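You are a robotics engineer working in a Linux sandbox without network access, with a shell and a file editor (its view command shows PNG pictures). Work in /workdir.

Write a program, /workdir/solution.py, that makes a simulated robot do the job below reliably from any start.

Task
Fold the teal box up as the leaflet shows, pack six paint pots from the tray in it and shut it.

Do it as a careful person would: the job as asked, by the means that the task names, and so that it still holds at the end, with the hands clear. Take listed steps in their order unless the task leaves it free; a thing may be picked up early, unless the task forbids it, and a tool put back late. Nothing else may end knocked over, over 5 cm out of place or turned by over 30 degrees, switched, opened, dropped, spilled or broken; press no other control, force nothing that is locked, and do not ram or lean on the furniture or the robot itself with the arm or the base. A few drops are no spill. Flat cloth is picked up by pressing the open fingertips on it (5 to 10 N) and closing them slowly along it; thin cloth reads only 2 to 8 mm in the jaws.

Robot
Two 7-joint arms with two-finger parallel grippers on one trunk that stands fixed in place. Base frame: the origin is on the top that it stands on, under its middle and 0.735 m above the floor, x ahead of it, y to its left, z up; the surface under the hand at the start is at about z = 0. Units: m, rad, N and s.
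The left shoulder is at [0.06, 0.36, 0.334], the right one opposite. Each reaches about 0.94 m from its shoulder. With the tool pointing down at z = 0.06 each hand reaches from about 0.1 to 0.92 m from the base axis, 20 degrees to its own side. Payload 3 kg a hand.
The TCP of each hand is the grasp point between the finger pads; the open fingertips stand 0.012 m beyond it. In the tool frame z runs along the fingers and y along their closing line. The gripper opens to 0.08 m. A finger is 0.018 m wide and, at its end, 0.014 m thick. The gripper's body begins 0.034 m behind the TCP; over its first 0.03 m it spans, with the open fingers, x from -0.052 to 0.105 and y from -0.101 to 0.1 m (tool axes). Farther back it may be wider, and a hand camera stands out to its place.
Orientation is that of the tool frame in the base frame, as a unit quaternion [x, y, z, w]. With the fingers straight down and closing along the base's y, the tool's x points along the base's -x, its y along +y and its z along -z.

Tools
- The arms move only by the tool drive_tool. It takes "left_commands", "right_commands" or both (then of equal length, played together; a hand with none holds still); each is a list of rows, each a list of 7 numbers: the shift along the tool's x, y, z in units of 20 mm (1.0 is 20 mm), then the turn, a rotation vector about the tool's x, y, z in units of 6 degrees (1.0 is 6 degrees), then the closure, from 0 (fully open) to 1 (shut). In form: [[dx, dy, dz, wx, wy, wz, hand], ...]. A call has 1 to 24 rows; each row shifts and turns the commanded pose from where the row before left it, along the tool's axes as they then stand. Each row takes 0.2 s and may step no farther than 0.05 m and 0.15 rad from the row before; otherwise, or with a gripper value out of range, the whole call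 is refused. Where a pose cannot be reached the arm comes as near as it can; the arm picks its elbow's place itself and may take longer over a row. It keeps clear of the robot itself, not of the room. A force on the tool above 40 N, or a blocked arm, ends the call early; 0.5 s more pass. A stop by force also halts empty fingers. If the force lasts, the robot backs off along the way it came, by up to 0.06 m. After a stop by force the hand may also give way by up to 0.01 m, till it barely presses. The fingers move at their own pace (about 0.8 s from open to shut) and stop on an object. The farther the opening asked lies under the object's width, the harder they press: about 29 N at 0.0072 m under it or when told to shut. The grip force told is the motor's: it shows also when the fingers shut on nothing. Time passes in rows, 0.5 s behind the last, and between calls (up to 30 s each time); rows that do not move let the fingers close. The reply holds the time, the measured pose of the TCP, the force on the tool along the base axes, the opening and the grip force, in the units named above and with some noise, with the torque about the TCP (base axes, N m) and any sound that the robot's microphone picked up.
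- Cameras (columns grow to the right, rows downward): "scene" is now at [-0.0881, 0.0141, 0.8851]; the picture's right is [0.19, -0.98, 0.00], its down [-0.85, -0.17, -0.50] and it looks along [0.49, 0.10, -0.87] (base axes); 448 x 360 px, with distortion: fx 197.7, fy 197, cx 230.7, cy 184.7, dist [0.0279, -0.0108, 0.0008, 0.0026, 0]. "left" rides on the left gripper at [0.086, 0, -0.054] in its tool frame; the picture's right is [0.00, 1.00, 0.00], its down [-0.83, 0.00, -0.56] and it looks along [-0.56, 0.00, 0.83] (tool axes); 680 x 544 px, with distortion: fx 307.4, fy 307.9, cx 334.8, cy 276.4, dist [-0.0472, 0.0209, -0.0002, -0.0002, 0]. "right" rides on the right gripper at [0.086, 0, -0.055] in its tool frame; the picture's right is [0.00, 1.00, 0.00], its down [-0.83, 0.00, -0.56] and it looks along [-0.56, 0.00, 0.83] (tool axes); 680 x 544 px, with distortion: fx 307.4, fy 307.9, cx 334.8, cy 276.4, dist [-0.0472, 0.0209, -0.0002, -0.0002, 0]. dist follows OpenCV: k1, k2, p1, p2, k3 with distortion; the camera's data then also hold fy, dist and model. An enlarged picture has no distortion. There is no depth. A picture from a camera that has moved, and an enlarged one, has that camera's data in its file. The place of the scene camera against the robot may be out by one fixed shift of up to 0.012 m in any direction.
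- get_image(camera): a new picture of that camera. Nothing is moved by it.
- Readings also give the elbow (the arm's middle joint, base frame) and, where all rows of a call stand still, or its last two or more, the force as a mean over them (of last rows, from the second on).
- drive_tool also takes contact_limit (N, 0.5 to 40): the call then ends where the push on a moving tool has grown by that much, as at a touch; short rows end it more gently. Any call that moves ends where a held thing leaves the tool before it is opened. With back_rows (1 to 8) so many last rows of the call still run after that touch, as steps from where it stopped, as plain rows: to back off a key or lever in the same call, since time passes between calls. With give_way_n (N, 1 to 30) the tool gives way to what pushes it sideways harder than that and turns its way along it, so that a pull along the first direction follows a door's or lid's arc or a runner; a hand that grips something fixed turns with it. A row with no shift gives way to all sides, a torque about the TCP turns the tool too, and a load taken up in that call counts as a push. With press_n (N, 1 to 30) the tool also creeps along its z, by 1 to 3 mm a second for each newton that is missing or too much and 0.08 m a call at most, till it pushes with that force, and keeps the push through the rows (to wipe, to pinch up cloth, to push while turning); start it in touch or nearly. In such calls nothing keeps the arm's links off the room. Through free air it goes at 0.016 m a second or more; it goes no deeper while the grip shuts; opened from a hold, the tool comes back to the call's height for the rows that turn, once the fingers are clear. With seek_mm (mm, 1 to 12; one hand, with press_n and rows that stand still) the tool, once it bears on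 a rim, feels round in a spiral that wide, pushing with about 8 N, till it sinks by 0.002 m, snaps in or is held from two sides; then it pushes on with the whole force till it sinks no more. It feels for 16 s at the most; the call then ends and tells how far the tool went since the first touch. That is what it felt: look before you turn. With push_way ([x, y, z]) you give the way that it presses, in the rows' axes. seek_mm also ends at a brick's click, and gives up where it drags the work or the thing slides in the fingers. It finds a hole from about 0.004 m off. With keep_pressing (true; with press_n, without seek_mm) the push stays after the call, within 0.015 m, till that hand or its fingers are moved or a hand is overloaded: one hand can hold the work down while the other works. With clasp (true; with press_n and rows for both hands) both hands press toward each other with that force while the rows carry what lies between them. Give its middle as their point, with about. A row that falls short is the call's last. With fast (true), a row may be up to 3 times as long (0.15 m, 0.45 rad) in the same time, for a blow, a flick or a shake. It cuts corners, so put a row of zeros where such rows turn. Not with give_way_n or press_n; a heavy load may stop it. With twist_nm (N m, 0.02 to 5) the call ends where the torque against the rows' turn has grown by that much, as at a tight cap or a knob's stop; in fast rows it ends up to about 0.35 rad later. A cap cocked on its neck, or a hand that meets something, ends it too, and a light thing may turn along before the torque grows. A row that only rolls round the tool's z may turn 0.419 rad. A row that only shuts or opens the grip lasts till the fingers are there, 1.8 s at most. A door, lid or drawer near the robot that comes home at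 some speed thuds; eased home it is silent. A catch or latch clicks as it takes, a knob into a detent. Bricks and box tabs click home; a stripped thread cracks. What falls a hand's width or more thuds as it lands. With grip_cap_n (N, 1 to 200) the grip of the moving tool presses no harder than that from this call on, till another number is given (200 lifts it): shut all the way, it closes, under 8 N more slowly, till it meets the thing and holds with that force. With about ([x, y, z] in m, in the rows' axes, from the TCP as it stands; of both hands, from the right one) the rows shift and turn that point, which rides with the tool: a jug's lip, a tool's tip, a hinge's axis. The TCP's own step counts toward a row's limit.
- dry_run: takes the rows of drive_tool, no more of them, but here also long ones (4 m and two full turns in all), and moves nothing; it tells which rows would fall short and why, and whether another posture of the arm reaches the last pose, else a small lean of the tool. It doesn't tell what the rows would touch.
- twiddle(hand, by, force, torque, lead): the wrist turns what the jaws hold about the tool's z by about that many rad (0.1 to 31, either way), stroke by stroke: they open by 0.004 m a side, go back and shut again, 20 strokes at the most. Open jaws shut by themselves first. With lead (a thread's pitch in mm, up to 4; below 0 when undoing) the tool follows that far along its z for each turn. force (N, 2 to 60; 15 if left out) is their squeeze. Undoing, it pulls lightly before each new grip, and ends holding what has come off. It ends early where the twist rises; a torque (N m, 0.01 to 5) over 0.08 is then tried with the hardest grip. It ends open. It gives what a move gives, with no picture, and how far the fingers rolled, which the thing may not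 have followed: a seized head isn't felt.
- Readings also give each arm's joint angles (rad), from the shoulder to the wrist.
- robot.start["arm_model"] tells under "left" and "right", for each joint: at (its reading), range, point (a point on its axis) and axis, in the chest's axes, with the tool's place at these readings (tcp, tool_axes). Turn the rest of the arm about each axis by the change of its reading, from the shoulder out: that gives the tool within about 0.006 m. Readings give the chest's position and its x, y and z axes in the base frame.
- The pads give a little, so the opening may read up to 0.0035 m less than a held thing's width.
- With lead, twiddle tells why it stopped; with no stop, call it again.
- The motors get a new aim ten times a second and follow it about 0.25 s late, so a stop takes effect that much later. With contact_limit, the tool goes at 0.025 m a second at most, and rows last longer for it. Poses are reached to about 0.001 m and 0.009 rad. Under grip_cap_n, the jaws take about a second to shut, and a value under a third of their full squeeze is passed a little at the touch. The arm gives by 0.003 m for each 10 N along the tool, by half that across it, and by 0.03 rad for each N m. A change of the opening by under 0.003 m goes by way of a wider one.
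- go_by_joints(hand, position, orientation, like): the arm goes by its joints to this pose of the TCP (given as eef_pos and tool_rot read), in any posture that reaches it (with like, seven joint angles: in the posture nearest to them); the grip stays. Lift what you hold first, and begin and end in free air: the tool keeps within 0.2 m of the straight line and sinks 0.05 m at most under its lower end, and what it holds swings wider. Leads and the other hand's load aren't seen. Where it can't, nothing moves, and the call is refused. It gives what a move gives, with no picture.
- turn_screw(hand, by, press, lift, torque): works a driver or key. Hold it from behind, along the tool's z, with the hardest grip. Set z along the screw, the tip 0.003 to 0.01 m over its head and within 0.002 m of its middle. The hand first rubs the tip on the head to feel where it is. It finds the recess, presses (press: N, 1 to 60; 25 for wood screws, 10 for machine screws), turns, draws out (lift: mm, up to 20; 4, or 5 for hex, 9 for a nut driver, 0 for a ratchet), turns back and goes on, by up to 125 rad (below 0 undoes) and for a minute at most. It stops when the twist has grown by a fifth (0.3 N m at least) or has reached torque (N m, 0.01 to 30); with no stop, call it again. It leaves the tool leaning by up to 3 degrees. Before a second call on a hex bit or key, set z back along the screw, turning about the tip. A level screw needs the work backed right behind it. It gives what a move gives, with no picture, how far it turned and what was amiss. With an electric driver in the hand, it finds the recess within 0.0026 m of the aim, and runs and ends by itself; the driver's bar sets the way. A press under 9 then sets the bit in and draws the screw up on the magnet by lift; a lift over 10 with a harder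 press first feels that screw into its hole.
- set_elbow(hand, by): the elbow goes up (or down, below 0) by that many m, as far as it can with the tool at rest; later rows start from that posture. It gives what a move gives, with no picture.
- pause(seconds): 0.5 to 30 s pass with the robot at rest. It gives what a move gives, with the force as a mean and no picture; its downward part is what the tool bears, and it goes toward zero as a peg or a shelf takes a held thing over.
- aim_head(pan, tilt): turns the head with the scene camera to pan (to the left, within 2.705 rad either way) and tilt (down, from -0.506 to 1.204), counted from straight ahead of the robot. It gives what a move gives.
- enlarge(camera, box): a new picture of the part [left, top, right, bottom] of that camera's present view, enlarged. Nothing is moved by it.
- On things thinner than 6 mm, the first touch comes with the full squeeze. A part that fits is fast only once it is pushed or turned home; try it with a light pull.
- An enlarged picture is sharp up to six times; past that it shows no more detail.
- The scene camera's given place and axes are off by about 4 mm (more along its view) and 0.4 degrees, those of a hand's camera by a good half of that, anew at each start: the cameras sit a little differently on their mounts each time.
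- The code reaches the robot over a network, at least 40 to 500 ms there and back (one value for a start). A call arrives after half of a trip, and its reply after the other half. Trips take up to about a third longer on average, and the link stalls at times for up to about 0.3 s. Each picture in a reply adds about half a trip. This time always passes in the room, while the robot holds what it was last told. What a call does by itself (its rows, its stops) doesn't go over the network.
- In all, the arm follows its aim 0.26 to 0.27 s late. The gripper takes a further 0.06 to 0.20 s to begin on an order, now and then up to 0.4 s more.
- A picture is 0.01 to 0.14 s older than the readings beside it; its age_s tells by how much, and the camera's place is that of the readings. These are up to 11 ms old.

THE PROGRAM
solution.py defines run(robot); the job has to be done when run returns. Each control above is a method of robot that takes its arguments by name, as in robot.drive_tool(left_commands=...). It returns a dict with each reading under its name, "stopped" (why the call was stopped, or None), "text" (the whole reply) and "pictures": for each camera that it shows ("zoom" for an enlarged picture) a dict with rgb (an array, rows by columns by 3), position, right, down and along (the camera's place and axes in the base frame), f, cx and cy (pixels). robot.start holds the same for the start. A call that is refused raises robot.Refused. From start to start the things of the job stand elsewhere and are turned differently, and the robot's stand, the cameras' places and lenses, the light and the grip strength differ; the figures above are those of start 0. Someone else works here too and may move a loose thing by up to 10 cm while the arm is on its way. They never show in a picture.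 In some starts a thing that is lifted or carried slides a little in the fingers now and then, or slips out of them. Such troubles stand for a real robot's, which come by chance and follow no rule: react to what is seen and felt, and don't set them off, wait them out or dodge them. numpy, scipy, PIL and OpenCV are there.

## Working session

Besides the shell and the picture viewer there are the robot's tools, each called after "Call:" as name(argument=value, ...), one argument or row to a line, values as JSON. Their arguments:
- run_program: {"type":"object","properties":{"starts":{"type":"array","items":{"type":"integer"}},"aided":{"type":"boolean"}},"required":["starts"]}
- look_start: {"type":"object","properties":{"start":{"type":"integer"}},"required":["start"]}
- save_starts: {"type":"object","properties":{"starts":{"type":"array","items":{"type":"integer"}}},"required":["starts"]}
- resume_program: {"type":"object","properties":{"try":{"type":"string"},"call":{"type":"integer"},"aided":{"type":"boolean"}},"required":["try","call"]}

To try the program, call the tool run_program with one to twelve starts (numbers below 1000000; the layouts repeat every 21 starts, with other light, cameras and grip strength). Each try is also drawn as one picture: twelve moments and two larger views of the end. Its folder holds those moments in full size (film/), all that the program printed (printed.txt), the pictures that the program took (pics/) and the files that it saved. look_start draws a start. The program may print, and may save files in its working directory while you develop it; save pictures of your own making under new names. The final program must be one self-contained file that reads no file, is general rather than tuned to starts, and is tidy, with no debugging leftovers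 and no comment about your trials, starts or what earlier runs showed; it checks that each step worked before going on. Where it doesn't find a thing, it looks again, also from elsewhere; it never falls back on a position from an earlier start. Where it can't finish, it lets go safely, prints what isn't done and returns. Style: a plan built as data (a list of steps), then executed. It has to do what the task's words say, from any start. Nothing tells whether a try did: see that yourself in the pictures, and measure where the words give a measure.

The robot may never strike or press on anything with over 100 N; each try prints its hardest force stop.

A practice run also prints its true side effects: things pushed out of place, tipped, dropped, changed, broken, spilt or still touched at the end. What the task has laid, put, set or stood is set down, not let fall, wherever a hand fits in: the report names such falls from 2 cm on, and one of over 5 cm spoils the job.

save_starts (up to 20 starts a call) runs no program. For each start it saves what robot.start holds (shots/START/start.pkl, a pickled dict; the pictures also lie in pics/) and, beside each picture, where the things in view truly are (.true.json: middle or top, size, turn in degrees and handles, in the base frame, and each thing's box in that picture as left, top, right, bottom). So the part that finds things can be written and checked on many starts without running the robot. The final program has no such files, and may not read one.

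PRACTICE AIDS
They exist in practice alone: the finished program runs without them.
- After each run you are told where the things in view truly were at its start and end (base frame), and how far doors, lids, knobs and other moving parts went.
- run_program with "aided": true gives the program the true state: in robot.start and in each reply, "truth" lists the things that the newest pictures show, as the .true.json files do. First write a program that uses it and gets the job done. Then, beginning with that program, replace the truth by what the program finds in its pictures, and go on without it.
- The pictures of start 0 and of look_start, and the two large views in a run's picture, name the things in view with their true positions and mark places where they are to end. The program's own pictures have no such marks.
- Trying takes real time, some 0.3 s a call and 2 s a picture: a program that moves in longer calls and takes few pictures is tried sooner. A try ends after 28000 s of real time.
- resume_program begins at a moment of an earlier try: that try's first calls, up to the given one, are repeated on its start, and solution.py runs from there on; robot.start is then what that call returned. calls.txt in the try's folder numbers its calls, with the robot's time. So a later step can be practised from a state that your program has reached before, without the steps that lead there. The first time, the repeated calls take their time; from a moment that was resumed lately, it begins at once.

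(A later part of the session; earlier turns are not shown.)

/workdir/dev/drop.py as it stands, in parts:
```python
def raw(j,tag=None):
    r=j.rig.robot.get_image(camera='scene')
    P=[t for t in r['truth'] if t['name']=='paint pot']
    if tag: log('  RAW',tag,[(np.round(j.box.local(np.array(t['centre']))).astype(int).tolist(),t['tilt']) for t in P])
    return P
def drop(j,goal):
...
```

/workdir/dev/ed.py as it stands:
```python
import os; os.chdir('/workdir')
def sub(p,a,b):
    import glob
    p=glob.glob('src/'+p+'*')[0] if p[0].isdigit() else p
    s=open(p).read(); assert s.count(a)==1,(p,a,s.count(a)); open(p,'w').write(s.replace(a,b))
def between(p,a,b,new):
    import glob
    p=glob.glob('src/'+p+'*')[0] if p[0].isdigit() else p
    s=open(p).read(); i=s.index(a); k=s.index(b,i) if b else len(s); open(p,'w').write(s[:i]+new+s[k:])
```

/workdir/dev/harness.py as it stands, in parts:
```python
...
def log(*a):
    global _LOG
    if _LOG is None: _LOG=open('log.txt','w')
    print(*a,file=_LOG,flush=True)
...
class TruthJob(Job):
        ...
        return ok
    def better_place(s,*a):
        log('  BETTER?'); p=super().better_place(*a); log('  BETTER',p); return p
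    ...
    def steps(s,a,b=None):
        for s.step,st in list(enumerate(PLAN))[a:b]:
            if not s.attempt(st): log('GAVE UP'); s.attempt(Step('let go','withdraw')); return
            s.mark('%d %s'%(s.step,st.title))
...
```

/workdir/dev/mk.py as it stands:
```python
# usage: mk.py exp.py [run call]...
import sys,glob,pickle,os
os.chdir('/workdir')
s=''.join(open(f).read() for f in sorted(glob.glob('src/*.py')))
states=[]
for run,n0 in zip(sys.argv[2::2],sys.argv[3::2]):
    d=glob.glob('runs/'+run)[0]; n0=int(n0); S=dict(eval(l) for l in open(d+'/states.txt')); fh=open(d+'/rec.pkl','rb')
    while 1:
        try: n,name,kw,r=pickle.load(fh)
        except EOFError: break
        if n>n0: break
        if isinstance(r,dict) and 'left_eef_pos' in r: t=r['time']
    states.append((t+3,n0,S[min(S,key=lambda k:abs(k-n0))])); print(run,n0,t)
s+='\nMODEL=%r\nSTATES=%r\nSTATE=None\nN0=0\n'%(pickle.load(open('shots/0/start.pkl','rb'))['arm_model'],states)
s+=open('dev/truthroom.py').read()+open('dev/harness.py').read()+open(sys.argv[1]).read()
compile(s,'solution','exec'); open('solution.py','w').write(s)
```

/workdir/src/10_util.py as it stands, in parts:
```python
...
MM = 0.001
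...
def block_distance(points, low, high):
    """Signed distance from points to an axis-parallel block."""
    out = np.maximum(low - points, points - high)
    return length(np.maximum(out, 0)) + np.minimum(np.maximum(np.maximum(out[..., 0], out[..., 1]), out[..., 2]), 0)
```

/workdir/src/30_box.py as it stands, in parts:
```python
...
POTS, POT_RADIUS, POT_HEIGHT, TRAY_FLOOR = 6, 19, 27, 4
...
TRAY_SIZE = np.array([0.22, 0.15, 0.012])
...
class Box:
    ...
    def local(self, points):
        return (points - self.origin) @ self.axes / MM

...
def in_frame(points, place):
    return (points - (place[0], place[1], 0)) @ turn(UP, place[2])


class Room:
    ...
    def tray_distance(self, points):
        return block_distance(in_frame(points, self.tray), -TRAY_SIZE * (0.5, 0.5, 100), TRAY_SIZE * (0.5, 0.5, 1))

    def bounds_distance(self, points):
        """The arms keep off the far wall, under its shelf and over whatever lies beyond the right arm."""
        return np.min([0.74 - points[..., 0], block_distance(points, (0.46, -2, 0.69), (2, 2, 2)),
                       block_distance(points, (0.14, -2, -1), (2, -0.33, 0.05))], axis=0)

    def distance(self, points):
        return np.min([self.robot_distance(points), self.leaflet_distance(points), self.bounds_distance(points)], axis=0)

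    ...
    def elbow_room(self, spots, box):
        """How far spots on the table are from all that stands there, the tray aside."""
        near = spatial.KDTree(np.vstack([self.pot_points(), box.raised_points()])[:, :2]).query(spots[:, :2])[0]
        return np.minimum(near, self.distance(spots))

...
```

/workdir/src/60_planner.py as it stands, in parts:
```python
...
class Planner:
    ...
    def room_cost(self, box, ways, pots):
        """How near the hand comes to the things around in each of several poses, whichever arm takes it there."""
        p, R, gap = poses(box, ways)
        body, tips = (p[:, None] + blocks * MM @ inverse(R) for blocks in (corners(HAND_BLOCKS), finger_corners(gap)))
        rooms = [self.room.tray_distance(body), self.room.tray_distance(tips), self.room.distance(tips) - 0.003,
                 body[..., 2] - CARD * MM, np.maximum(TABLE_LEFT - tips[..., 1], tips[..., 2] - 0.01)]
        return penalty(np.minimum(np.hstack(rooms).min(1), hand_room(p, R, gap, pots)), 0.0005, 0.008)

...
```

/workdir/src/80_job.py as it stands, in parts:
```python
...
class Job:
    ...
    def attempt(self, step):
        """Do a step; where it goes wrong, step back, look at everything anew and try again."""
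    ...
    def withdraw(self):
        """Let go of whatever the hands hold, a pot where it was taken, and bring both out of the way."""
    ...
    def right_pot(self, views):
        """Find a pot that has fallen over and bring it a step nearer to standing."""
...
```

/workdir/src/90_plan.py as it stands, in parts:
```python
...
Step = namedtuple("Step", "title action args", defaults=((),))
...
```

```bash
cd /workdir; python3 - <<'E'
exec(open('/workdir/dev/ed.py').read())
sub('30','return np.minimum(near, self.distance(spots))','return np.minimum(near, self.distance(spots) - 0.02)')
sub('30','''    def bounds_distance(''','''    def hollow_tray_distance(self, points):
        half = TRAY_SIZE[:2] / 2 - 0.008
        hollow = block_distance(in_frame(points, self.tray), (*-half, TRAY_FLOOR * MM), (*half, 1))
        return np.maximum(self.tray_distance(points), -hollow)

    def bounds_distance(''')
sub('60','self.room.tray_distance(tips), self.room.distance(tips) - 0.003,','self.room.hollow_tray_distance(tips), self.room.distance(tips) - 0.003,')
sub('dev/harness.py','''    def better_place(s,*a):''','''    def right_pot(s,views):
        global find_fallen
        f=find_fallen
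        def g(*a):
            r=f(*a); log('  FALLEN',s.box.local(r[0]).round(),r[1].round(2),r[2].round(2),'views',len(a[0])); return r
        find_fallen=g
        try: super().right_pot(views)
        finally: find_fallen=f
    def nudge(s,top):
        log('  NUDGE',s.box.local(top).round()); super().nudge(top)
    def better_place(s,*a):''')
E
python3 dev/fallen.py 096_start74 | grep -v "^\['s'\|^lids" | cut -c1-150; cat dev/drop.py > dev/x.py; cat >> dev/x.py <<'E'
def main(j):
    for g,n in [((50,-62),24),(('pot',20,10),25),((0,-85),26)]:
        drop(j,g); j.withdraw(); raw(j,'dropped'); j.attempt(Step('survey','survey')); raw(j,'surveyed'); j.steps(n,n+1); raw(j,'packed')
    j.steps(27)
E
python3 dev/mk.py dev/x.py 092_start74 672
```

```text
true [([-171.0, -289.0, 18.0], 180, -41.0), ([50.0, -48.0, 22.0], 86, -6.0)]
[ 49.6 -49.2  21.6] [-0.022  1.     0.   ] 91.0 1.72 t 5.7
      left 4.93 [(array([0.42, 0.07, 0.03]), 91, 0, 60), (array([ 0.4 , -0.17,  0.02]), 91, 0, 45)] 2
      right 4.95 [(array([0.42, 0.07, 0.03]), 91, 0, 60), (array([ 0.4 , -0.17,  0.02]), 91, 0, 45)] 2
[-170.8 -288.    17.1] [-0. -0. -1.] -180.0 1.47 t 6.1
      left 0.76 [(array([ 0.2 , -0.17,  0.02]), 45, 48, 60), (array([ 0.37, -0.15,  0.03]), 12, -24, 45)] 4
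      left 0.86 [(array([ 0.2 , -0.17,  0.02]), 45, 48, 60), (array([ 0.37, -0.15,  0.03]), 12, -24, 45)] 4
[ 5.9 14.1 21.6] [-0.496 -0.868  0.   ] -120.0 0.95 t 5.5
092_start74 672 1164.1
```

Call:
resume_program(
  try="092_start74",
  call=672,
  aided=true,
)

```text
start 74: the program ran to its end; ended at 1813 s after 247 calls; force stops 2, the hardest at 53 N; side effects: paint pot was let fall 5 cm into its place; picture: runs/098_start74/film.png
truly, at the start (base frame, m): teal box middle [0.196, 0.149, 0.002], turned -61.0 degrees; paint pot middle [0.165, -0.119, 0.018], turned -57.0 degrees; teal box inside top [0.197, 0.15, 0.003], turned -61.0 degrees; paint pot middle [0.257, -0.151, 0.018], turned -55.0 degrees; paint pot middle [0.101, -0.149, 0.018], turned -85.0 degrees; paint pot middle [0.13, -0.21, 0.018], turned -71.0 degrees; paint pot middle [0.193, -0.181, 0.018], turned -83.0 degrees; paint pot middle [0.228, -0.09, 0.018], turned -69.0 degrees; box leaflet middle [0.641, 0.166, 0.133], turned -101.0 degrees; folded blue t-shirt middle [0.326, -0.467, 0.031], turned -89.0 degrees; folded green t-shirt middle [0.328, -0.463, 0.01], turned -91.0 degrees; teal box right lid wing middle [0.421, 0.161, 0.002], turned to 0.0 degrees (shut 90.0, open 0.0); teal box right back ear middle [0.338, 0.103, 0.002], turned to 0.0 degrees (shut 90.0, open 0.0); teal box lid flap middle [0.451, 0.291, 0.002], turned to 0.0 degrees (shut 90.0, open 0.0)
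truly, at the end (base frame, m): teal box middle [0.207, 0.237, 0.002], turned -24.0 degrees; paint pot middle [0.181, 0.241, 0.017], turned -146.0 degrees; teal box inside top [0.208, 0.238, 0.003], turned -24.0 degrees; paint pot middle [0.143, 0.247, 0.017], turned 48.0 degrees; paint pot middle [0.152, 0.209, 0.017], turned -70.0 degrees; paint pot middle [0.251, 0.179, 0.022], turned -20.0 degrees; paint pot middle [0.101, -0.149, 0.018], turned -85.0 degrees; paint pot middle [0.13, -0.21, 0.018], turned -71.0 degrees; teal box lid flap middle [0.323, 0.492, 0.031], turned to 59.2 degrees (shut 90.0, open 0.0); folded blue t-shirt middle [0.326, -0.467, 0.031], turned -89.0 degrees; box leaflet middle [0.534, 0.544, 0.133], turned -153.0 degrees; folded green t-shirt middle [0.328, -0.463, 0.01], turned -91.0 degrees; teal box right lid wing middle [0.363, 0.387, 0.029], turned to 88.3 degrees (shut 90.0, open 0.0); teal box lid middle [0.29, 0.418, 0.009], turned to -3.3 degrees (shut 90.0, open 0.0); teal box right back ear middle [0.287, 0.281, 0.026], turned to 90.1 degrees (shut 90.0, open 0.0); teal box back wall middle [0.25, 0.33, 0.004], turned to 5.6 degrees (shut 90.0, open 0.0)
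truly, parts that move: teal box right lid wing turns from 90 (shut) to 0 (open) degrees: 0 at the start, 0 to 89 on the way, 88.3 at the end; teal box right back ear turns from 90 (shut) to 0 (open) degrees: 0 at the start, 0 to 90.7 on the way, 90.1 at the end; teal box lid flap turns from 90 (shut) to 0 (open) degrees: 0 at the start, 0 to 59.2 on the way, 59.2 at the end; teal box wall top turns from 90 (shut) to 0 (open) degrees: 86 at the start, 82.3 to 86 on the way, 82.3 at the end; teal box inner wall turns from 90 (shut) to 0 (open) degrees: 93.2 at the start, 93.2 to 96.9 on the way, 96.9 at the end; teal box front wall turns from 90 (shut) to 0 (open) degrees: 89.4 at the start, 89.4 to 89.7 on the way, 89.5 at the end; teal box left side turns from 90 (shut) to 0 (open) degrees: 89.1 at the start, 89.1 to 91.5 on the way, 91.5 at the end; teal box left back ear turns from 90 (shut) to 0 (open) degrees: 91.8 at the start, 87.4 to 91.8 on the way, 87.4 at the end
Trying to survey: stopped in row 12 (right hand): the force on the tool passed its limit at 42 N (the readings are from after the stop); the commanded pose is now the measured one
Trying to survey: the box is not where it was
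Trying to survey: the leaflet cannot be made out
Trying to survey: the leaflet cannot be made out
Trying to survey: the leaflet cannot be made out
Trying to survey: the leaflet cannot be made out
Trying to survey: the leaflet cannot be made out
Trying to pack pot 4: stopped (left hand): the force on the tool passed its limit at 53 N (the readings are from after the stop); the commanded pose is now the measured one
Trying to pack pot 4: the leaflet cannot be made out
Trying to pack pot 4: the leaflet cannot be made out
Trying to pack pot 4: the leaflet cannot be made out
Trying to pack pot 4: the leaflet cannot be made out
Trying to pack pot 4: the leaflet cannot be made out
Trying to pack pot 4: the leaflet cannot be made out
```

```bash
cd /workdir; grep "RAW\|FALLEN\|NUDGE\|^==\|!!\|GAVE\|Error\|line " runs/098_start74/log.txt | cut -c1-220
```

```text
  RAW dropped [([-28, 36, 17], 0), ([-50, 0, 17], 0), ([-5, -3, 17], 0), ([50, -55, 22], 86), ([-270, -267, 18], 0), ([-241, -328, 18], 0)]
  FALLEN [ 49. -54.  22.] [0. 1. 0.] 1.58 views 10
!! Trying to survey: stopped in row 12 (right hand): the force on the tool passed its limit at 42 N (the readings are from after the stop); the commanded pose is now the measured one
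  FALLEN [ 61. -38.  22.] [0.4  0.92 0.  ] 1.37 views 6
!! Trying to survey: the box is not where it was
!! Trying to survey: the leaflet cannot be made out
!! Trying to survey: the leaflet cannot be made out
!! Trying to survey: the leaflet cannot be made out
!! Trying to survey: the leaflet cannot be made out
!! Trying to survey: the leaflet cannot be made out
  RAW surveyed [([-30, -16, 17], 0), ([-66, -29, 17], 0), ([-40, -58, 17], 0), ([61, -37, 22], 86), ([88, -397, 18], 0), ([142, -437, 18], 0)]
!! Trying to pack pot 4: stopped (left hand): the force on the tool passed its limit at 53 N (the readings are from after the stop); the commanded pose is now the measured one
!! Trying to pack pot 4: the leaflet cannot be made out
!! Trying to pack pot 4: the leaflet cannot be made out
!! Trying to pack pot 4: the leaflet cannot be made out
!! Trying to pack pot 4: the leaflet cannot be made out
!! Trying to pack pot 4: the leaflet cannot be made out
!! Trying to pack pot 4: the leaflet cannot be made out
GAVE UP
  RAW packed [([-30, -17, 17], 0), ([-66, -30, 17], 0), ([-40, -59, 17], 0), ([61, -38, 22], 86), ([88, -397, 18], 0), ([142, -437, 18], 0)]
  File "solution.py", line 2249, in run
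  File "solution.py", line 2274, in main
  File "solution.py", line 2263, in drop
```

```bash
cd /workdir; ls; ls runs | tail -20; wc -l src/*; cat runs/098_start74/log.txt | tail -80
```

```text
dev
mocks
my
pics
runs
shots
solution.py
src
start0
093_start96
093_start97
093_start98
093_start99
094_start100
094_start101
094_start102
094_start103
094_start104
094_start105
094_start106
094_start107
094_start108
094_start109
094_start119
094_start120
095_start74
096_start74
097_start74
098_start74
    65 src/10_util.py
   153 src/20_arm.py
   217 src/30_box.py
   325 src/40_vision.py
   133 src/50_rig.py
   263 src/60_planner.py
   403 src/70_moves.py
   528 src/80_job.py
    42 src/90_plan.py
  2129 total
828 t1611 r swing dq=0.04
829 REFUSED go_by_joints it found no way there; nothing moved
829 t1613 r swing dq=0.05
830 REFUSED go_by_joints it found no way there; nothing moved
  NOBEGIN
  opt r c0.42 p[40.  0.] cam-0 lean[-0. -0.] gap0
830 t1615 r swing dq=0.04
    pots False [[88, -397], [154, -57], [155, -16], [142, -437], [194, -38]] [0.8 5.6 6.2 0.5 5. ]
  FALLEN [ 61. -38.  22.] [0.4  0.92 0.  ] 1.37 views 6
  opt r c0.82 p[ 61. -37.] cam95 lean[-1.  8.] gap38
835 t1650 r swing dq=0.03
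837 t1652 r [ 61.3 -36.2  93.3] F [-0.2 -0.1 -0.2] M  o59.8 h-0
    V841  a0.90 n217 d0.9 [215. 242. -29.] e[1.2 0.7 0.1] WT=89(+6) 
842 t1657 r [ 61.2 -37.4  28.8] F [-0.7 -0.7  0.9] M  o59.8 h0
843 t1663 r [ 61.4 -37.   29.2] F [0.3 0.1 0.2] M  o39.6 h0
844 t1664 r [ 62.  -37.1  92. ] F [ 2.9  0.3 -3.7] M  o39.8 h0
845 t1670 r [ 489.6 -310.2   88.2] F [-0.2  0.4 -3.1] M  o39.8 h-1
    V848 UNSURE a0.00 n233 d32.0 [215. 242. -29.] e[  71.1 -627.4  122.9] WT=89(+7) BW=12(-12) tilt46
!! Trying to survey: the box is not where it was
849 t1674 r [ 489.1 -310.3   92.3] F [ 0.7  0.  -1.2] M  o39.8 h0
850 t1680 r [ 62.8 -36.9  90. ] F [ 4.6 -2.1 -1.8] M  o39.8 h0
851 t1684 r [ 62.4 -37.3  29.8] F [-0.7 -0.6  0.3] M  o39.8 h1 stopped in row 6 (right hand): the force on the tool changed by as much as was asked; the commanded pose now lies on the row's line, as far along as the tool got
852 t1685 r [ 62.3 -37.3  29.8] F [ 0.2 -0.5  0.2] M  o51.5 h-0
853 t1687 r [ 60.8 -36.  159.1] F [-0.4  0.3 -0.8] M  o51.5 h-0
854 t1690 r swing dq=0.06
855 t1693 r swing dq=0.00
!! Trying to survey: the leaflet cannot be made out
!! Trying to survey: the leaflet cannot be made out
!! Trying to survey: the leaflet cannot be made out
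!! Trying to survey: the leaflet cannot be made out
!! Trying to survey: the leaflet cannot be made out
  RAW surveyed [([-30, -16, 17], 0), ([-66, -29, 17], 0), ([-40, -58, 17], 0), ([61, -37, 22], 86), ([88, -397, 18], 0), ([142, -437, 18], 0)]
    pots False [[-5, 5], [-22, 48], [88, -397], [142, -436], [-49, 13]] [19.1 13.5  1.   0.9 10.5]
    pots False [[-5, 5], [-22, 48], [88, -397], [142, -436], [-49, 13]] [19.1 13.5  1.   0.9 10.5]
  opt l c0.25 p[ 157. -357.] cam180 lean[-0. -0.] gap0
871 t1714 l swing dq=0.01
872 t1716 l swing dq=0.03
    pots False [[-5, 5], [-22, 48], [88, -397], [142, -436], [-49, 13]] [19.1 13.5  1.   0.9 10.5]
  opt r c1.36 p[ 157. -237.] cam180 lean[-0. -0.] gap0
876 t1726 l swing dq=0.01
877 t1728 l swing dq=0.00
878 t1731 r swing dq=0.01
880 t1733 r [ 157.3 -237.3  189.5] F [0.3 0.  0.2] M  o0.0 h0
    pots False [[-5, 5], [-22, 48], [88, -397], [142, -436], [-49, 13]] [19.1 13.5  1.   0.9 10.5]
  opt l c1.80 p[120. -40.] cam180 lean[-0. -0.] gap0
884 t1745 r swing dq=0.01
885 t1748 l swing dq=0.02
886 t1751 l swing dq=0.11
    pots False [[-5, 5], [-22, 48], [88, -397], [142, -436], [-49, 13]] [19.1 13.5  1.   0.9 10.5]
  opt r c0.80 p[80. -0.] cam180 lean[-0. -0.] gap0
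891 t1767 l swing dq=0.02
892 t1769 l swing dq=0.00
893 t1773 r swing dq=0.04
894 t1775 r swing dq=0.05
    pots False [[-5, 5], [-22, 48], [88, -397], [142, -436], [-49, 13]] [19.1 13.5  1.   0.9 10.5]
  opt l c0.25 p[ 157. -357.] cam-0 lean[-0. -0.] gap0
899 t1793 r swing dq=0.00
900 t1796 r swing dq=0.01
901 t1798 l swing dq=0.69 stopped (left hand): the force on the tool passed its limit at 53 N (the readings are from after the stop); the commanded pose is now the measured one
!! Trying to pack pot 4: stopped (left hand): the force on the tool passed its limit at 53 N (the readings are from after the stop); the commanded pose is now the measured one
902 t1799 l swing dq=0.00
!! Trying to pack pot 4: the leaflet cannot be made out
!! Trying to pack pot 4: the leaflet cannot be made out
!! Trying to pack pot 4: the leaflet cannot be made out
!! Trying to pack pot 4: the leaflet cannot be made out
!! Trying to pack pot 4: the leaflet cannot be made out
!! Trying to pack pot 4: the leaflet cannot be made out
GAVE UP
  RAW packed [([-30, -17, 17], 0), ([-66, -30, 17], 0), ([-40, -59, 17], 0), ([61, -38, 22], 86), ([88, -397, 18], 0), ([142, -437, 18], 0)]
Traceback (most recent call last):
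  File "solution.py", line 2249, in run
    try: main(TruthJob(robot))
         ~~~~^^^^^^^^^^^^^^^^^
  File "solution.py", line 2274, in main
    drop(j,g); j.withdraw(); raw(j,'dropped'); j.attempt(Step('survey','survey')); raw(j,'surveyed'); j.steps(n,n+1); raw(j,'packed')
    ~~~~^^^^^
  File "solution.py", line 2263, in drop
    o=next(o for _,o in ch if j.begin(o)); down,across,_,_=o.path.legs
StopIteration
```

```bash
cd /workdir; cat src/80_job.py src/90_plan.py
```

```text
# ---------------------------------------------------------------- the job

HOLD_FORCE, DRAG_FORCE, LIGHT_FORCE, BRACE_FORCE, NUDGE_FORCE = 25, 15, 15, 12, 4
TRIES = 7
ARM_STIFFNESS = 2400                    # N/m
PRIED = 14                              # degrees from which a finger gets behind a panel
STEEP = 42                              # degrees from which the front ears slide down the front wall
HEAD = {"pan": 0.3, "tilt": 1.1}
SEARCH = {"leaflet": ((0.5, 0.1, -90), (0.22, 0.35, 45)),       # the middle and the spread of the places searched
          "tray": ((0.3, 0.05, 0), (0.3, 0.45, 90)), "box": ((0.25, 0.1, -40), (0.3, 0.35, 180))}
NEARBY = 0.11, 0.11, 40
STRAY_AREA = (0.03, -0.33, 0), (0.55, 0.3, 0)                   # where a fallen pot is looked for
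FLAT_AREA, BASE_AREA = ((-66, -170), (66, 258)), ((-50, 0), (50, 55))


class Job:
    def __init__(self, robot):
        self.rig = Rig(robot)
        chest = np.array(robot.start["chest position"])
        self.arms = {hand: Arm(robot.start["arm_model"][hand], chest) for hand in HANDS}
        self.room = Room([arm.points[0] for arm in self.arms.values()])
        self.rng = np.random.default_rng(0)
        self.planner = Planner(self.arms, self.room, self.rng)
        self.eyes, self.overview = Eyes(self.rng), None
        self.box = Box(*SEARCH["box"][0])
        self.holding, self.hover = None, None       # the hand that holds the card down, and the height it came from
        self.way_back = []                          # to where a pot in the jaws was taken
        self.headroom = dict.fromkeys(HANDS, 0.31)  # how high each hand has to rise to be clear of everything
        self.begun, self.guesses = (), []           # the latest options, and states in which a failed step may leave the box

    def attempt(self, step):
        """Do a step; where it goes wrong, step back, look at everything anew and try again."""
        self.planner.shunned, self.guesses = [], []
        for tries in range(TRIES):
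            try:
                if tries:
                    self.survey()
                getattr(self, step.action)(*step.args)
                return True
            except (Failed, self.rig.robot.Refused) as trouble:
                print(f"Trying to {step.title}: {trouble}")
                self.planner.shunned += self.begun[-1:]
        return False

    # ------------------------------------------------------------ getting the arms about

    def withdraw(self):
        """Let go of whatever the hands hold, a pot where it was taken, and bring both out of the way."""
        for hand in sorted(HANDS, key=lambda hand: hand == self.holding):
            if self.way_back and self.rig.squeezes(hand):
                self.rig.lift(hand, self.way_back[0].p[2])
                self.rig.drive(hand, self.way_back[:1])
                self.rig.drive(hand, self.way_back[1:], contact_limit=5)
                self.rig.grip(hand, self.rig.opening(hand) + 12)
            elif CARD / 2 < self.rig.opening(hand) < 38:
                self.rig.grip(hand, min(4 * self.rig.opening(hand) + 12, 70))
            self.rig.lift(hand, self.headroom[hand])
        self.holding, self.way_back, self.headroom = None, [], dict.fromkeys(HANDS, 0.16)
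        if not self.travel([(hand, self.planner.parked[hand], 0) for hand in HANDS]):
            raise Failed("the arms find no way back")

    def obstacles(self):
        return np.vstack([self.room.pot_points(), self.box.raised_points()])

    def routes(self, legs, direct):
        """Routes for a series of (hand, joints, gap), one arm moving at a time; None if one of them is blocked."""
        q, found = {hand: self.rig.joints(hand) for hand in HANDS}, []
        for hand, goal, gap in legs:
            if length(goal - q[hand]) < 0.02:
                continue
            route = self.planner.route(hand, q[hand], goal, q[OTHER[hand]], self.obstacles(),
                                       max(gap, self.rig.gap[hand]), direct)
            if route is None:
                return None
            found += [(hand, via) for via in route]
            q[hand] = goal
        return found

    def travel(self, legs):
        """Bring one arm or both to their postures, with the other out of the way first if need be."""
        asides = [[]] + [[(hand, self.planner.parked[hand], 0)] for hand in HANDS if not self.holding]
        refusals = 0
        for aside, order in itertools.product([[]] + asides, itertools.permutations(legs)):
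            moves = self.routes(aside + list(order), direct=not refusals) if refusals < 3 else None
            if moves is not None:
                if all(self.rig.swing(hand, self.arms[hand], q) for hand, q in moves):
                    return True
                refusals += 1
        return False

    def begin(self, *options):
        legs = [(option.hand, option.q[0], option.path.legs[0][0].gap) for option in options]
        self.begun, idle = options, OTHER[options[0].hand]
        if len(options) == 1 and self.planner.berth(options[0], self.rig.joints(idle)) < 0.04:
            legs.insert(0, (idle, self.planner.parked[idle], 0))
        plans = {option.hand: self.box.placed(key_ways(option.path)) for option in options}
        if not (self.travel(legs) and self.rig.reaches(plans)):
            return False
        for option in options:
            gap = option.path.legs[0][0].gap
            if gap != self.rig.gap[option.hand]:
                self.rig.grip(option.hand, gap)
        return True

    def let_go(self):
        if self.holding:
            hand, self.holding = self.holding, None
            self.rig.lift(hand, self.hover)

    def better_place(self, works, holds=()):
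        place = self.planner.easiest_place(self.box, works, holds)
        if place is None:
            raise Failed("the arms reach it nowhere")
        return place

    def take_up(self, works, holds=(), force=HOLD_FORCE):
        """Have one hand hold the card and the other stand at the start of a path. Gives that hand and the path's legs."""
        for _, *options in self.planner.choices(self.box, works, holds):
            if self.begin(*options):
                self.check_unmoved()
                if holds:
                    down = options[0].path.legs[0]
                    self.holding, self.hover = options[0].hand, down[0].p[2] * MM
                    self.follow(self.holding, down, rest=1)
                    self.rig.press(self.holding, force)
                return options[-1].hand, options[-1].path.legs
        return None

    def ready(self, works, holds, force=HOLD_FORCE):
        """Take up a move, with the box moved first if the arms cannot do it where it lies."""
        for attempt in range(3):
            if attempt:
                self.move_box(self.better_place(works, holds))
            taken = self.take_up(works, holds, force)
            if taken:
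                return taken
        raise Failed("it is out of the arms' reach")

    def follow(self, hand, ways, **options):
        self.rig.drive(hand, self.box.placed(ways), **options)

    def check_pinch(self, hand):
        if not CARD / 2 < self.rig.opening(hand) < 4 * CARD:
            raise Failed("the jaws do not hold the card")

    def check_fold(self, name, expected, least):
        self.let_go()
        self.box.folds[name] = expected
        self.look(name)
        if self.box.folds[name] < least:
            raise Failed(f"the {name} stands at only {self.box.folds[name]:.0f} degrees")

    # ------------------------------------------------------------ looking

    def view(self, camera, around=None):
        """A new view from a camera. The scene camera's can be enlarged around some points."""
        if around is None:
            picture = self.rig.robot.get_image(camera=camera)["pictures"][camera]
        else:
            picture = self.rig.robot.enlarge(camera=camera, box=self.overview.frame(around))["pictures"]["zoom"]
        joints, gaps = ({hand: read(hand) for hand in HANDS} for read in (self.rig.joints, self.rig.opening))
        return View(camera, picture, self.eyes.mounts, self.planner.hiders(joints, gaps, camera))

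    def views(self, *clouds):
        """Each set of points from the scene camera, and all from the hands that are near them."""
        near = [hand for hand in HANDS if length(np.vstack(clouds) - self.rig.pose(hand)[0]).min() < 0.26]
        return [self.view("scene", cloud) for cloud in clouds] + [self.view(hand) for hand in near]

    def hover_over(self, spot, hand, closing):
        choices = self.planner.choices(self.box, view_paths(self.box.local(spot), closing), hands=[hand])
        return any(self.begin(option) for _, option in choices)

    def vantages(self, *clouds):
        """Views of some sets of points: as the arms stand, then with them out of the way, then with a hand above."""
        yield self.views(*clouds)
        self.withdraw()
        yield self.views(*clouds)
        for closing, cloud, hand in itertools.product((90, 270), clouds, HANDS):
            if self.hover_over(cloud.mean(0), hand, closing):
                yield self.views(*clouds)

    def survey(self):
        self.withdraw()
        self.rig.take(self.rig.robot.aim_head(**HEAD))
        self.overview = self.view("scene")
        for name in PLATES:
            place, seen, _ = self.eyes.find_plate(name, self.overview, *SEARCH[name])
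            if seen < 0.25:
                raise Failed(f"the {name} cannot be made out")
            setattr(self.room, name, place)
        self.box = self.best_fit([self.view("scene", TABLE_CORNERS)], SEARCH["box"][1]).sighting.box
        self.look()
        if self.box.swing < 90:
            self.look_at_pots(anew=True)

    def calibrate(self, *closings):
        """Views of the blank from several sides show how each camera really sits on its mount."""
        for hand, closing in itertools.product(HANDS, closings):
            if self.hover_over(self.box.world(50 * Y), hand, closing):
                self.look()
        self.survey()

    def best_fit(self, views, spread, folds=()):
        fits = [self.eyes.find_box(self.box.folded(guess), views, spread, [*folds, *guess]) for guess in [{}] + self.guesses]
        return max(fits, key=lambda fit: fit.sighting.score)

    def believe(self, fit, *folds):
        if fit.sure(folds):
            self.box = fit.sighting.box
            self.eyes.learn(fit)
        return fit.sure(folds)

    def look(self, *folds):
        """Measure where the box lies, and for certain how some of its folds stand."""
        for views in self.vantages(self.box.points()):
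            if self.believe(self.best_fit(views, NEARBY, folds), *folds):
                return
        raise Failed("the box cannot be made out")

    def lids(self, views):
        """The lids in some views, each from the view that shows it best."""
        lids = [(length(lid - view.position) ** 2 / view.position[2], lid) for view in views for lid in find_lids(view)]
        return distinct([lid for _, lid in sorted(lids, key=lambda pair: pair[0]) if self.room.leaflet_distance(lid) > 0])

    def see_pots(self, views, believed):
        """The pots in some views, and those believed to stand elsewhere. False if they do not add up."""
        lids = self.lids(views)
        for pots in (lids, distinct(lids + believed)):
            if len(pots) == POTS:
                self.room.pots = pots
                return True
        return False

    def look_at_pots(self, anew=False):
        """Find all pots standing, after righting one that has fallen over."""
        for _ in range(6):
            seen = []
            for views in self.vantages(SQUARE * 0.2 + self.room.tray * (1, 1, 0), self.box.world(SQUARE * 120)):
                seen += views
                if self.see_pots(seen, [] if anew else self.room.pots):
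                    return
            self.room.pots = self.lids(seen)
            self.right_pot([view for view in seen if CAMERAS[view.camera] in HANDS] or seen)
        raise Failed("a pot does not stay upright")

    def check_unmoved(self):
        """As far as can be seen from here, nothing has been moved while the arms were on their way."""
        planned, self.overview = self.box, self.view("scene")
        fit = self.eyes.find_box(planned, self.views(planned.points()), NEARBY)
        self.believe(fit)
        if fit.sighting.box.gone(planned) > 0.015 and fit.doubt < 0.005 or fit.sighting.score < -10:
            raise Failed("the box is not where it was")
        for name in PLATES:
            _, there, here = self.eyes.find_plate(name, self.overview, getattr(self.room, name), NEARBY)
            if there > max(here + 0.15, 0.25):
                raise Failed(f"the {name} is not where it was")

    # ------------------------------------------------------------ moving the box

    def bring(self, *place):
        self.move_box(self.room.settle(self.box.moved(place)))

    def move_box(self, goal):
        for _ in range(16):
            if self.box.gone(self.box.moved(goal)) < 0.015:
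                return
            boxes = [self.box.moved(place) for place in self.room.slide(self.box, goal)]
            if not any(move(boxes[:count]) for count in (None, 7, 4, 2) for move in (self.carry, self.drag)):
                raise Failed("neither hand can move the box")
            self.look()
        raise Failed("the box does not follow the hand")

    def drag(self, boxes):
        gone = np.cumsum([a.gone(b) for a, b in zip(boxes, boxes[1:])])
        boxes = boxes[:2 + np.searchsorted(gone, 0.9 * gone[-1] / np.ceil(gone[-1] / 0.17))]
        taken = self.take_up(drag_paths(boxes, self.rng))
        if taken:
            hand, legs = taken
            reached = self.draw(hand, *legs, DRAG_FORCE)
            self.box = min(boxes, key=lambda box: length(box.world(legs[0][-1].p) - reached))
        return taken

    def draw(self, hand, down, along, leave, newtons):
        """Press on something and take it along some ways. Gives the point that the hand got to."""
        self.follow(hand, down, rest=1)
        self.rig.press(hand, newtons)
        self.follow(hand, along, may_stop=True, press_n=newtons, push_way=self.rig.downward(hand))
        reached = self.rig.pose(hand)[0]
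        self.rig.lift(hand, leave[0].p[2] * MM)
        return reached

    def carry(self, boxes):
        paths = carry_paths(boxes)
        taken = paths and self.take_up(paths)
        if taken:
            self.lead(taken[0], *taken[1])
            self.room.pots = [boxes[-1].world(self.box.local(pot)) if self.box.holds(pot) else pot for pot in self.room.pots]
            self.box = boxes[-1]
        return taken

    def lead(self, hand, down, along, leave):
        """Pinch the card, take it along some ways and let it go."""
        self.follow(hand, down)
        self.rig.grip(hand, 0)
        self.check_pinch(hand)
        self.follow(hand, along, rest=1)
        self.check_pinch(hand)
        self.rig.grip(hand, leave[0].gap)
        self.follow(hand, leave)

    # ------------------------------------------------------------ folding

    def skim(self, hand, way):
        """Go down to just over the table in ever smaller steps, by what the arm reads and feels."""
        height = way.p[2] * MM
        for _ in range(7):
            z = self.rig.pose(hand)[0][2]
            if self.rig.force(hand)[2] > 1.8:
                height = max(height, z + 0.5 * MM)
            if -0.2 * MM < z - height < 0.5 * MM:
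                break
            self.rig.shift(hand, 0.8 * (height - z) * UP, way.speed, rest=3)
        if self.rig.force(hand)[2] > 3:
            raise Failed("the fingertip came down on something")

    def pry(self, name, area, least=PRIED):
        holds = hold_paths(area, [{name: 35}, {name: 65}], self.rng)
        hand, (down, low, bite, lift, leave) = self.ready(pry_paths(name), holds)
        self.follow(hand, down, rest=3)
        self.skim(hand, *low)
        self.follow(hand, bite, rest=2)
        self.follow(hand, lift + leave)
        self.check_fold(name, spring_back(55), least)

    def fold_up(self, name, to, pry_area, sweep_area):
        if self.box.folds[name] > spring_back(to) - 6:
            return
        if self.box.folds[name] < PRIED:
            self.pry(name, pry_area)
        holds = hold_paths(sweep_area, [{name: a} for a in np.linspace(self.box.folds[name], to, 6)], self.rng)
        hand, (down, fold, back, leave) = self.ready(sweep_paths(self.box, name, to), holds)
        self.follow(hand, down + fold, rest=2)
        self.follow(hand, back + leave)
        self.check_fold(name, spring_back(to), spring_back(to) - 10)

    def turn_ear(self, name):
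        holds = hold_paths(FLAT_AREA, [{name: a} for a in range(0, 151, 30)], self.rng)
        hand, legs = self.ready(ear_paths(self.box, name), holds)
        self.lead(hand, *legs)
        self.check_fold(name, spring_back(EAR_TURN), 55)

    def raise_front(self):
        if self.box.folds["wall top"] + self.box.folds["inner wall"] > 70:
            return self.fold_up("front wall", 92, BASE_AREA, BASE_AREA)
        if sum(self.box.folds[name] for name in FRONT) < PRIED - 3:
            self.pry("inner wall", ((-40, -40), (40, 120)), PRIED - 5)
        for dip in (0, 10, 16):
            if self.box.folds["front wall"] < STEEP:
                holds = hold_paths(BASE_AREA, [rolled(91, 10, 58)], self.rng)
                hand, (down, push, leave) = self.ready(front_paths(dip), holds)
                self.follow(hand, down + push, rest=2)
                self.follow(hand, leave)
                self.box.folds["inner wall"] = spring_back(65)
                self.check_fold("front wall", spring_back(91), PRIED)

    def latch(self):
        if self.box.folds["front wall"] < STEEP - 4:
            self.raise_front()
        if self.box.folds["front wall"] < 85 or "click" not in self.rig.heard:
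            self.roll_in()
        self.box, self.eyes.locked = self.box.folded(LATCHED), list(LATCHED)

    def roll_in(self):
        self.guesses = [LATCHED, rolled(48, 36, 72), rolled(45, 60, 40), rolled(5, 90, 25)]
        hand, (down, over, leave) = self.ready(roll_paths(), brace_paths(self.box), BRACE_FORCE)
        self.rig.heard = ""
        self.follow(hand, down + over[:-1])
        self.follow(hand, over[-1:], rest=5, may_stop=True)
        latched = self.rig.opening(hand) > 2 * CARD and any(self.seat_tabs(hand) for _ in range(5))
        self.rig.grip(hand, 36 if latched else 70)
        self.rig.lift(hand, leave[0].p[2] * MM)
        if not latched:
            raise Failed("the tabs did not click into their slots")
        self.guesses = []
        self.box.folds.update(LATCHED)
        self.check_fold("front wall", 90, 85)

    def seat_tabs(self, hand):
        """The jaws squeeze the tabs over their slots and go slack, while the palm presses the wall down. True at a click."""
        inward = self.box.axes[:, 1]
        self.rig.bear(hand, (30, 30), None, (26 - self.rig.opening(hand)) / 2 * MM * inward)
        for _ in range(3):
            miss = PALM_CLEAR * MM - self.rig.pose(hand)[0][2]
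            if abs(miss) > 1.5 * MM:
                self.rig.bear(hand, (30, 30), None, miss * UP)
        self.rig.bear(hand, (0, 0), None, -8 * MM * inward)
        self.let_go()                       # braced sides lean in under the wall's top and would block it
        for *gaps, newtons in SEATING:
            if "click" not in self.rig.heard:
                ease = np.clip((self.rig.force(hand) @ inward - 1) / ARM_STIFFNESS, -3 * MM, 3 * MM)
                self.rig.bear(hand, gaps, newtons, ease * inward)
        self.rig.bear(hand, (17, 17), 2)
        return "click" in self.rig.heard

    def clamp_ear(self, name):
        hand, (down, fold, leave) = self.ready(clamp_paths(self.box, name), rim_paths())
        self.follow(hand, down + fold, rest=3)
        self.follow(hand, leave)
        self.check_fold(name, spring_back(170), 80)

    def raise_lid(self):
        if self.box.folds["back wall"] > 12:
            return
        hand, legs = self.ready(raise_paths(self.box), rim_paths(), LIGHT_FORCE)
        self.lead(hand, *legs)
        self.check_fold("back wall", 22, 12)

    # ------------------------------------------------------------ packing and shutting

    def pack(self, count):
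        """Put pots into the box until so many are seen in it."""
        for _ in range(2 * POTS):
            self.look_at_pots(anew=count == POTS)
            packed = [self.box.local(pot) for pot in self.room.pots if self.box.holds(pot)]
            if len(packed) >= count:
                return
            self.pack_one(next_spot(packed, self.rng))
            self.look()
        raise Failed("the pots do not stay in the box")

    def pack_one(self, spot):
        """Put a pot on a spot in the box. If no hand can, move a pot on the tray or else the box, so that one can."""
        goal, bearings = np.append(spot[:2], CARD + POT_HEIGHT), (spot[2], spot[2] + 180)
        loose = sorted((pot for pot in self.room.pots if not self.box.holds(pot)), key=lambda pot: length(pot - self.box.origin))
        if any(self.transfer(pot, goal, bearings) for pot in loose):
            return
        handy = self.room.handy_spot(self.box.origin, loose[0])
        if self.box.holds(loose[0], margin=0):
            self.nudge(loose[0])
        elif length(handy - loose[0]) < 0.03:
            self.move_box(self.better_place(pot_paths(goal, goal, bearings)))
        elif not self.transfer(loose[0], self.box.local(handy), range(0, 360, 90), (0, -12, 12, -20, 20, -27, 27)):
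            raise Failed("no pot is within reach")

    def transfer(self, pot, goal, *manner):
        choices = self.planner.choices(self.box, pot_paths(self.box.local(pot), goal, *manner), spare=pot)
        option = next((option for _, option in choices if self.begin(option)), None)
        if not option:
            return False
        planned, others = self.box, [other for other in self.room.pots if other is not pot]
        self.check_unmoved()
        seen = self.see_pots([self.view(option.hand)], others)
        shift = min((other - pot for other in self.room.pots), key=length)
        if not seen or length(shift) > 0.012:
            raise Failed("a pot is not where it was")
        self.convey(option.hand, *option.path.legs, planned.moved(planned.place + shift * (1, 1, 0)))
        self.room.pots = others
        return True

    def convey(self, hand, down, across, settle, leave, frame):
        """Take a pot, with the first ways counted from a given place of the box, and set it down gently."""
        hover, low, lifted = frame.placed(down + across[:1])
        self.rig.drive(hand, [hover, low], rest=1)
        self.way_back = [way._replace(gap=0) for way in (lifted, low)]
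        self.rig.grip(hand, 0)
        for ways in ([lifted], self.box.placed(across[1:-1])):
            self.check_pot(hand)
            self.rig.drive(hand, [way._replace(gap=0) for way in ways])
        self.check_unmoved()
        self.check_pot(hand)
        self.follow(hand, [across[-1]._replace(gap=0)])
        self.follow(hand, [settle[0]._replace(gap=0)], contact_limit=5)
        self.check_pot(hand)
        self.rig.grip(hand, POT_RELEASE)
        self.way_back = []
        self.follow(hand, leave)

    def check_pot(self, hand):
        if not POT_HEIGHT - 4 < self.rig.opening(hand) < 2 * POT_RADIUS + 6:
            raise Failed("the jaws do not hold the pot")

    def right_pot(self, views):
        """Find a pot that has fallen over and bring it a step nearer to standing."""
        spots = self.rng.uniform(*STRAY_AREA, (60000, 3))
        spots[self.box.holds(spots, margin=0) | (self.room.tray_distance(spots) < 0), 2] = TRAY_FLOOR * MM
        room = self.room.elbow_room(spots, self.box)
        middle, axis, seen = find_fallen(views, spots[room > 0.012], self.rng)
        if seen < 1 or len(self.room.pots) >= POTS:
            raise Failed("the pots cannot all be made out")
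        free = spots[np.minimum(room, self.room.tray_distance(spots)) > 0.04][:1500]
        taken = self.take_up(righting_paths(self.box.local(middle), axis @ self.box.axes, self.box.local(free), self.rng))
        if taken:
            self.convey(taken[0], *taken[1], self.box)
        else:
            self.nudge(middle * (1, 1, 2) - TRAY_FLOOR * MM * UP)

    def nudge(self, top):
        """Draw a pot in the box away from the walls, so that the jaws get around it."""
        taken = self.box.holds(top, margin=0) and self.take_up(nudge_paths(self.box.local(top)))
        if not taken:
            raise Failed("a pot is out of the hands' reach")
        self.draw(taken[0], *taken[1], NUDGE_FORCE)

    def shut(self):
        if self.box.swing < SHUT:
            self.push_lid()
        self.withdraw()
        self.look("lid")
        if self.box.swing < SHUT:
            raise Failed(f"the lid stands {180 - self.box.swing:.0f} degrees open")

    def push_lid(self):
        holds = steady_paths(self.rng) if self.box.swing < TUCKED else ()
        hand, (down, over, tuck, shut, _) = self.ready(shut_paths(self.box), holds, BRACE_FORCE)
        self.guesses = [{"back wall": 32, "lid": angle, "lid flap": 55} for angle in (5, 25, 45)]
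        self.guesses += [lid_folds(swing, 90) for swing in (168, 180)]
        self.headroom[hand] = 0.29
        self.follow(hand, down + over)
        for way in tuck:
            self.follow(hand, [way])
        if self.holding:
            self.holding = None
            self.rig.shift(OTHER[hand], 0.012 * UP)
            self.rig.shift(OTHER[hand], -0.04 * self.rig.aim[OTHER[hand]][1][:, 2])
        self.follow(hand, shut, rest=1)
        self.box.folds.update(lid_folds(180, 90))


# ---------------------------------------------------------------- the plan

Step = namedtuple("Step", "title action args", defaults=((),))

PLAN = [
    Step("find the box, the pots and the leaflet", "survey"),
    Step("measure the blank from close by", "calibrate", (90, 270)),
    Step("bring the blank within reach of both hands", "bring", (0.30, 0.19, -15)),
    Step("measure the blank from several sides", "calibrate", (0, 90, 180, 270)),
    Step("fold up the left side", "fold_up", ("left side", 142, ((-55, -35), (30, 35)), ((-20, -62), (65, 62)))),
    Step("fold up the right side", "fold_up", ("right side", 142, ((-30, -35), (55, 35)), ((-60, -62), (20, 62)))),
    Step("turn in the left front ear", "turn_ear", ("left front ear",)),
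    Step("turn in the right front ear", "turn_ear", ("right front ear",)),
    Step("bring the back ears and the front within reach", "bring", (0.355, 0.20, -2)),
    Step("turn in the left back ear", "turn_ear", ("left back ear",)),
    Step("turn in the right back ear", "turn_ear", ("right back ear",)),
    Step("raise the front wall", "raise_front"),
    Step("roll the inner wall over the ears and click its tabs in", "latch"),
    Step("bring the lid within reach", "bring", (0.225, 0.095, -42)),
    Step("fold up the right wing", "fold_up", ("right lid wing", 170, *[((-60, 150), (20, 250))] * 2)),
    Step("fold up the left wing", "fold_up", ("left lid wing", 170, *[((-20, 150), (60, 250))] * 2)),
    Step("fold up the flap", "fold_up", ("lid flap", 115, *[((-45, 135), (45, 225))] * 2)),
    Step("bring the box between the arms", "bring", (0.37, 0.12, -2)),
    Step("crease the left back ear", "clamp_ear", ("left back ear",)),
    Step("crease the right back ear", "clamp_ear", ("right back ear",)),
    Step("raise the back wall", "raise_lid"),
    *(Step(f"pack pot {count}", "pack", (count,)) for count in range(1, POTS + 1)),
    Step("shut the lid and see that it stays so with the hands away", "shut"),
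    Step("bring the hands clear", "withdraw"),
]


def run(robot):
    job = Job(robot)
    for index, step in enumerate(PLAN):
        if not job.attempt(step):
            job.attempt(Step("let go", "withdraw"))
            print("Not done:", "; ".join(step.title for step in PLAN[index:]))
            return
    print("The box is folded, packed and shut.")
```

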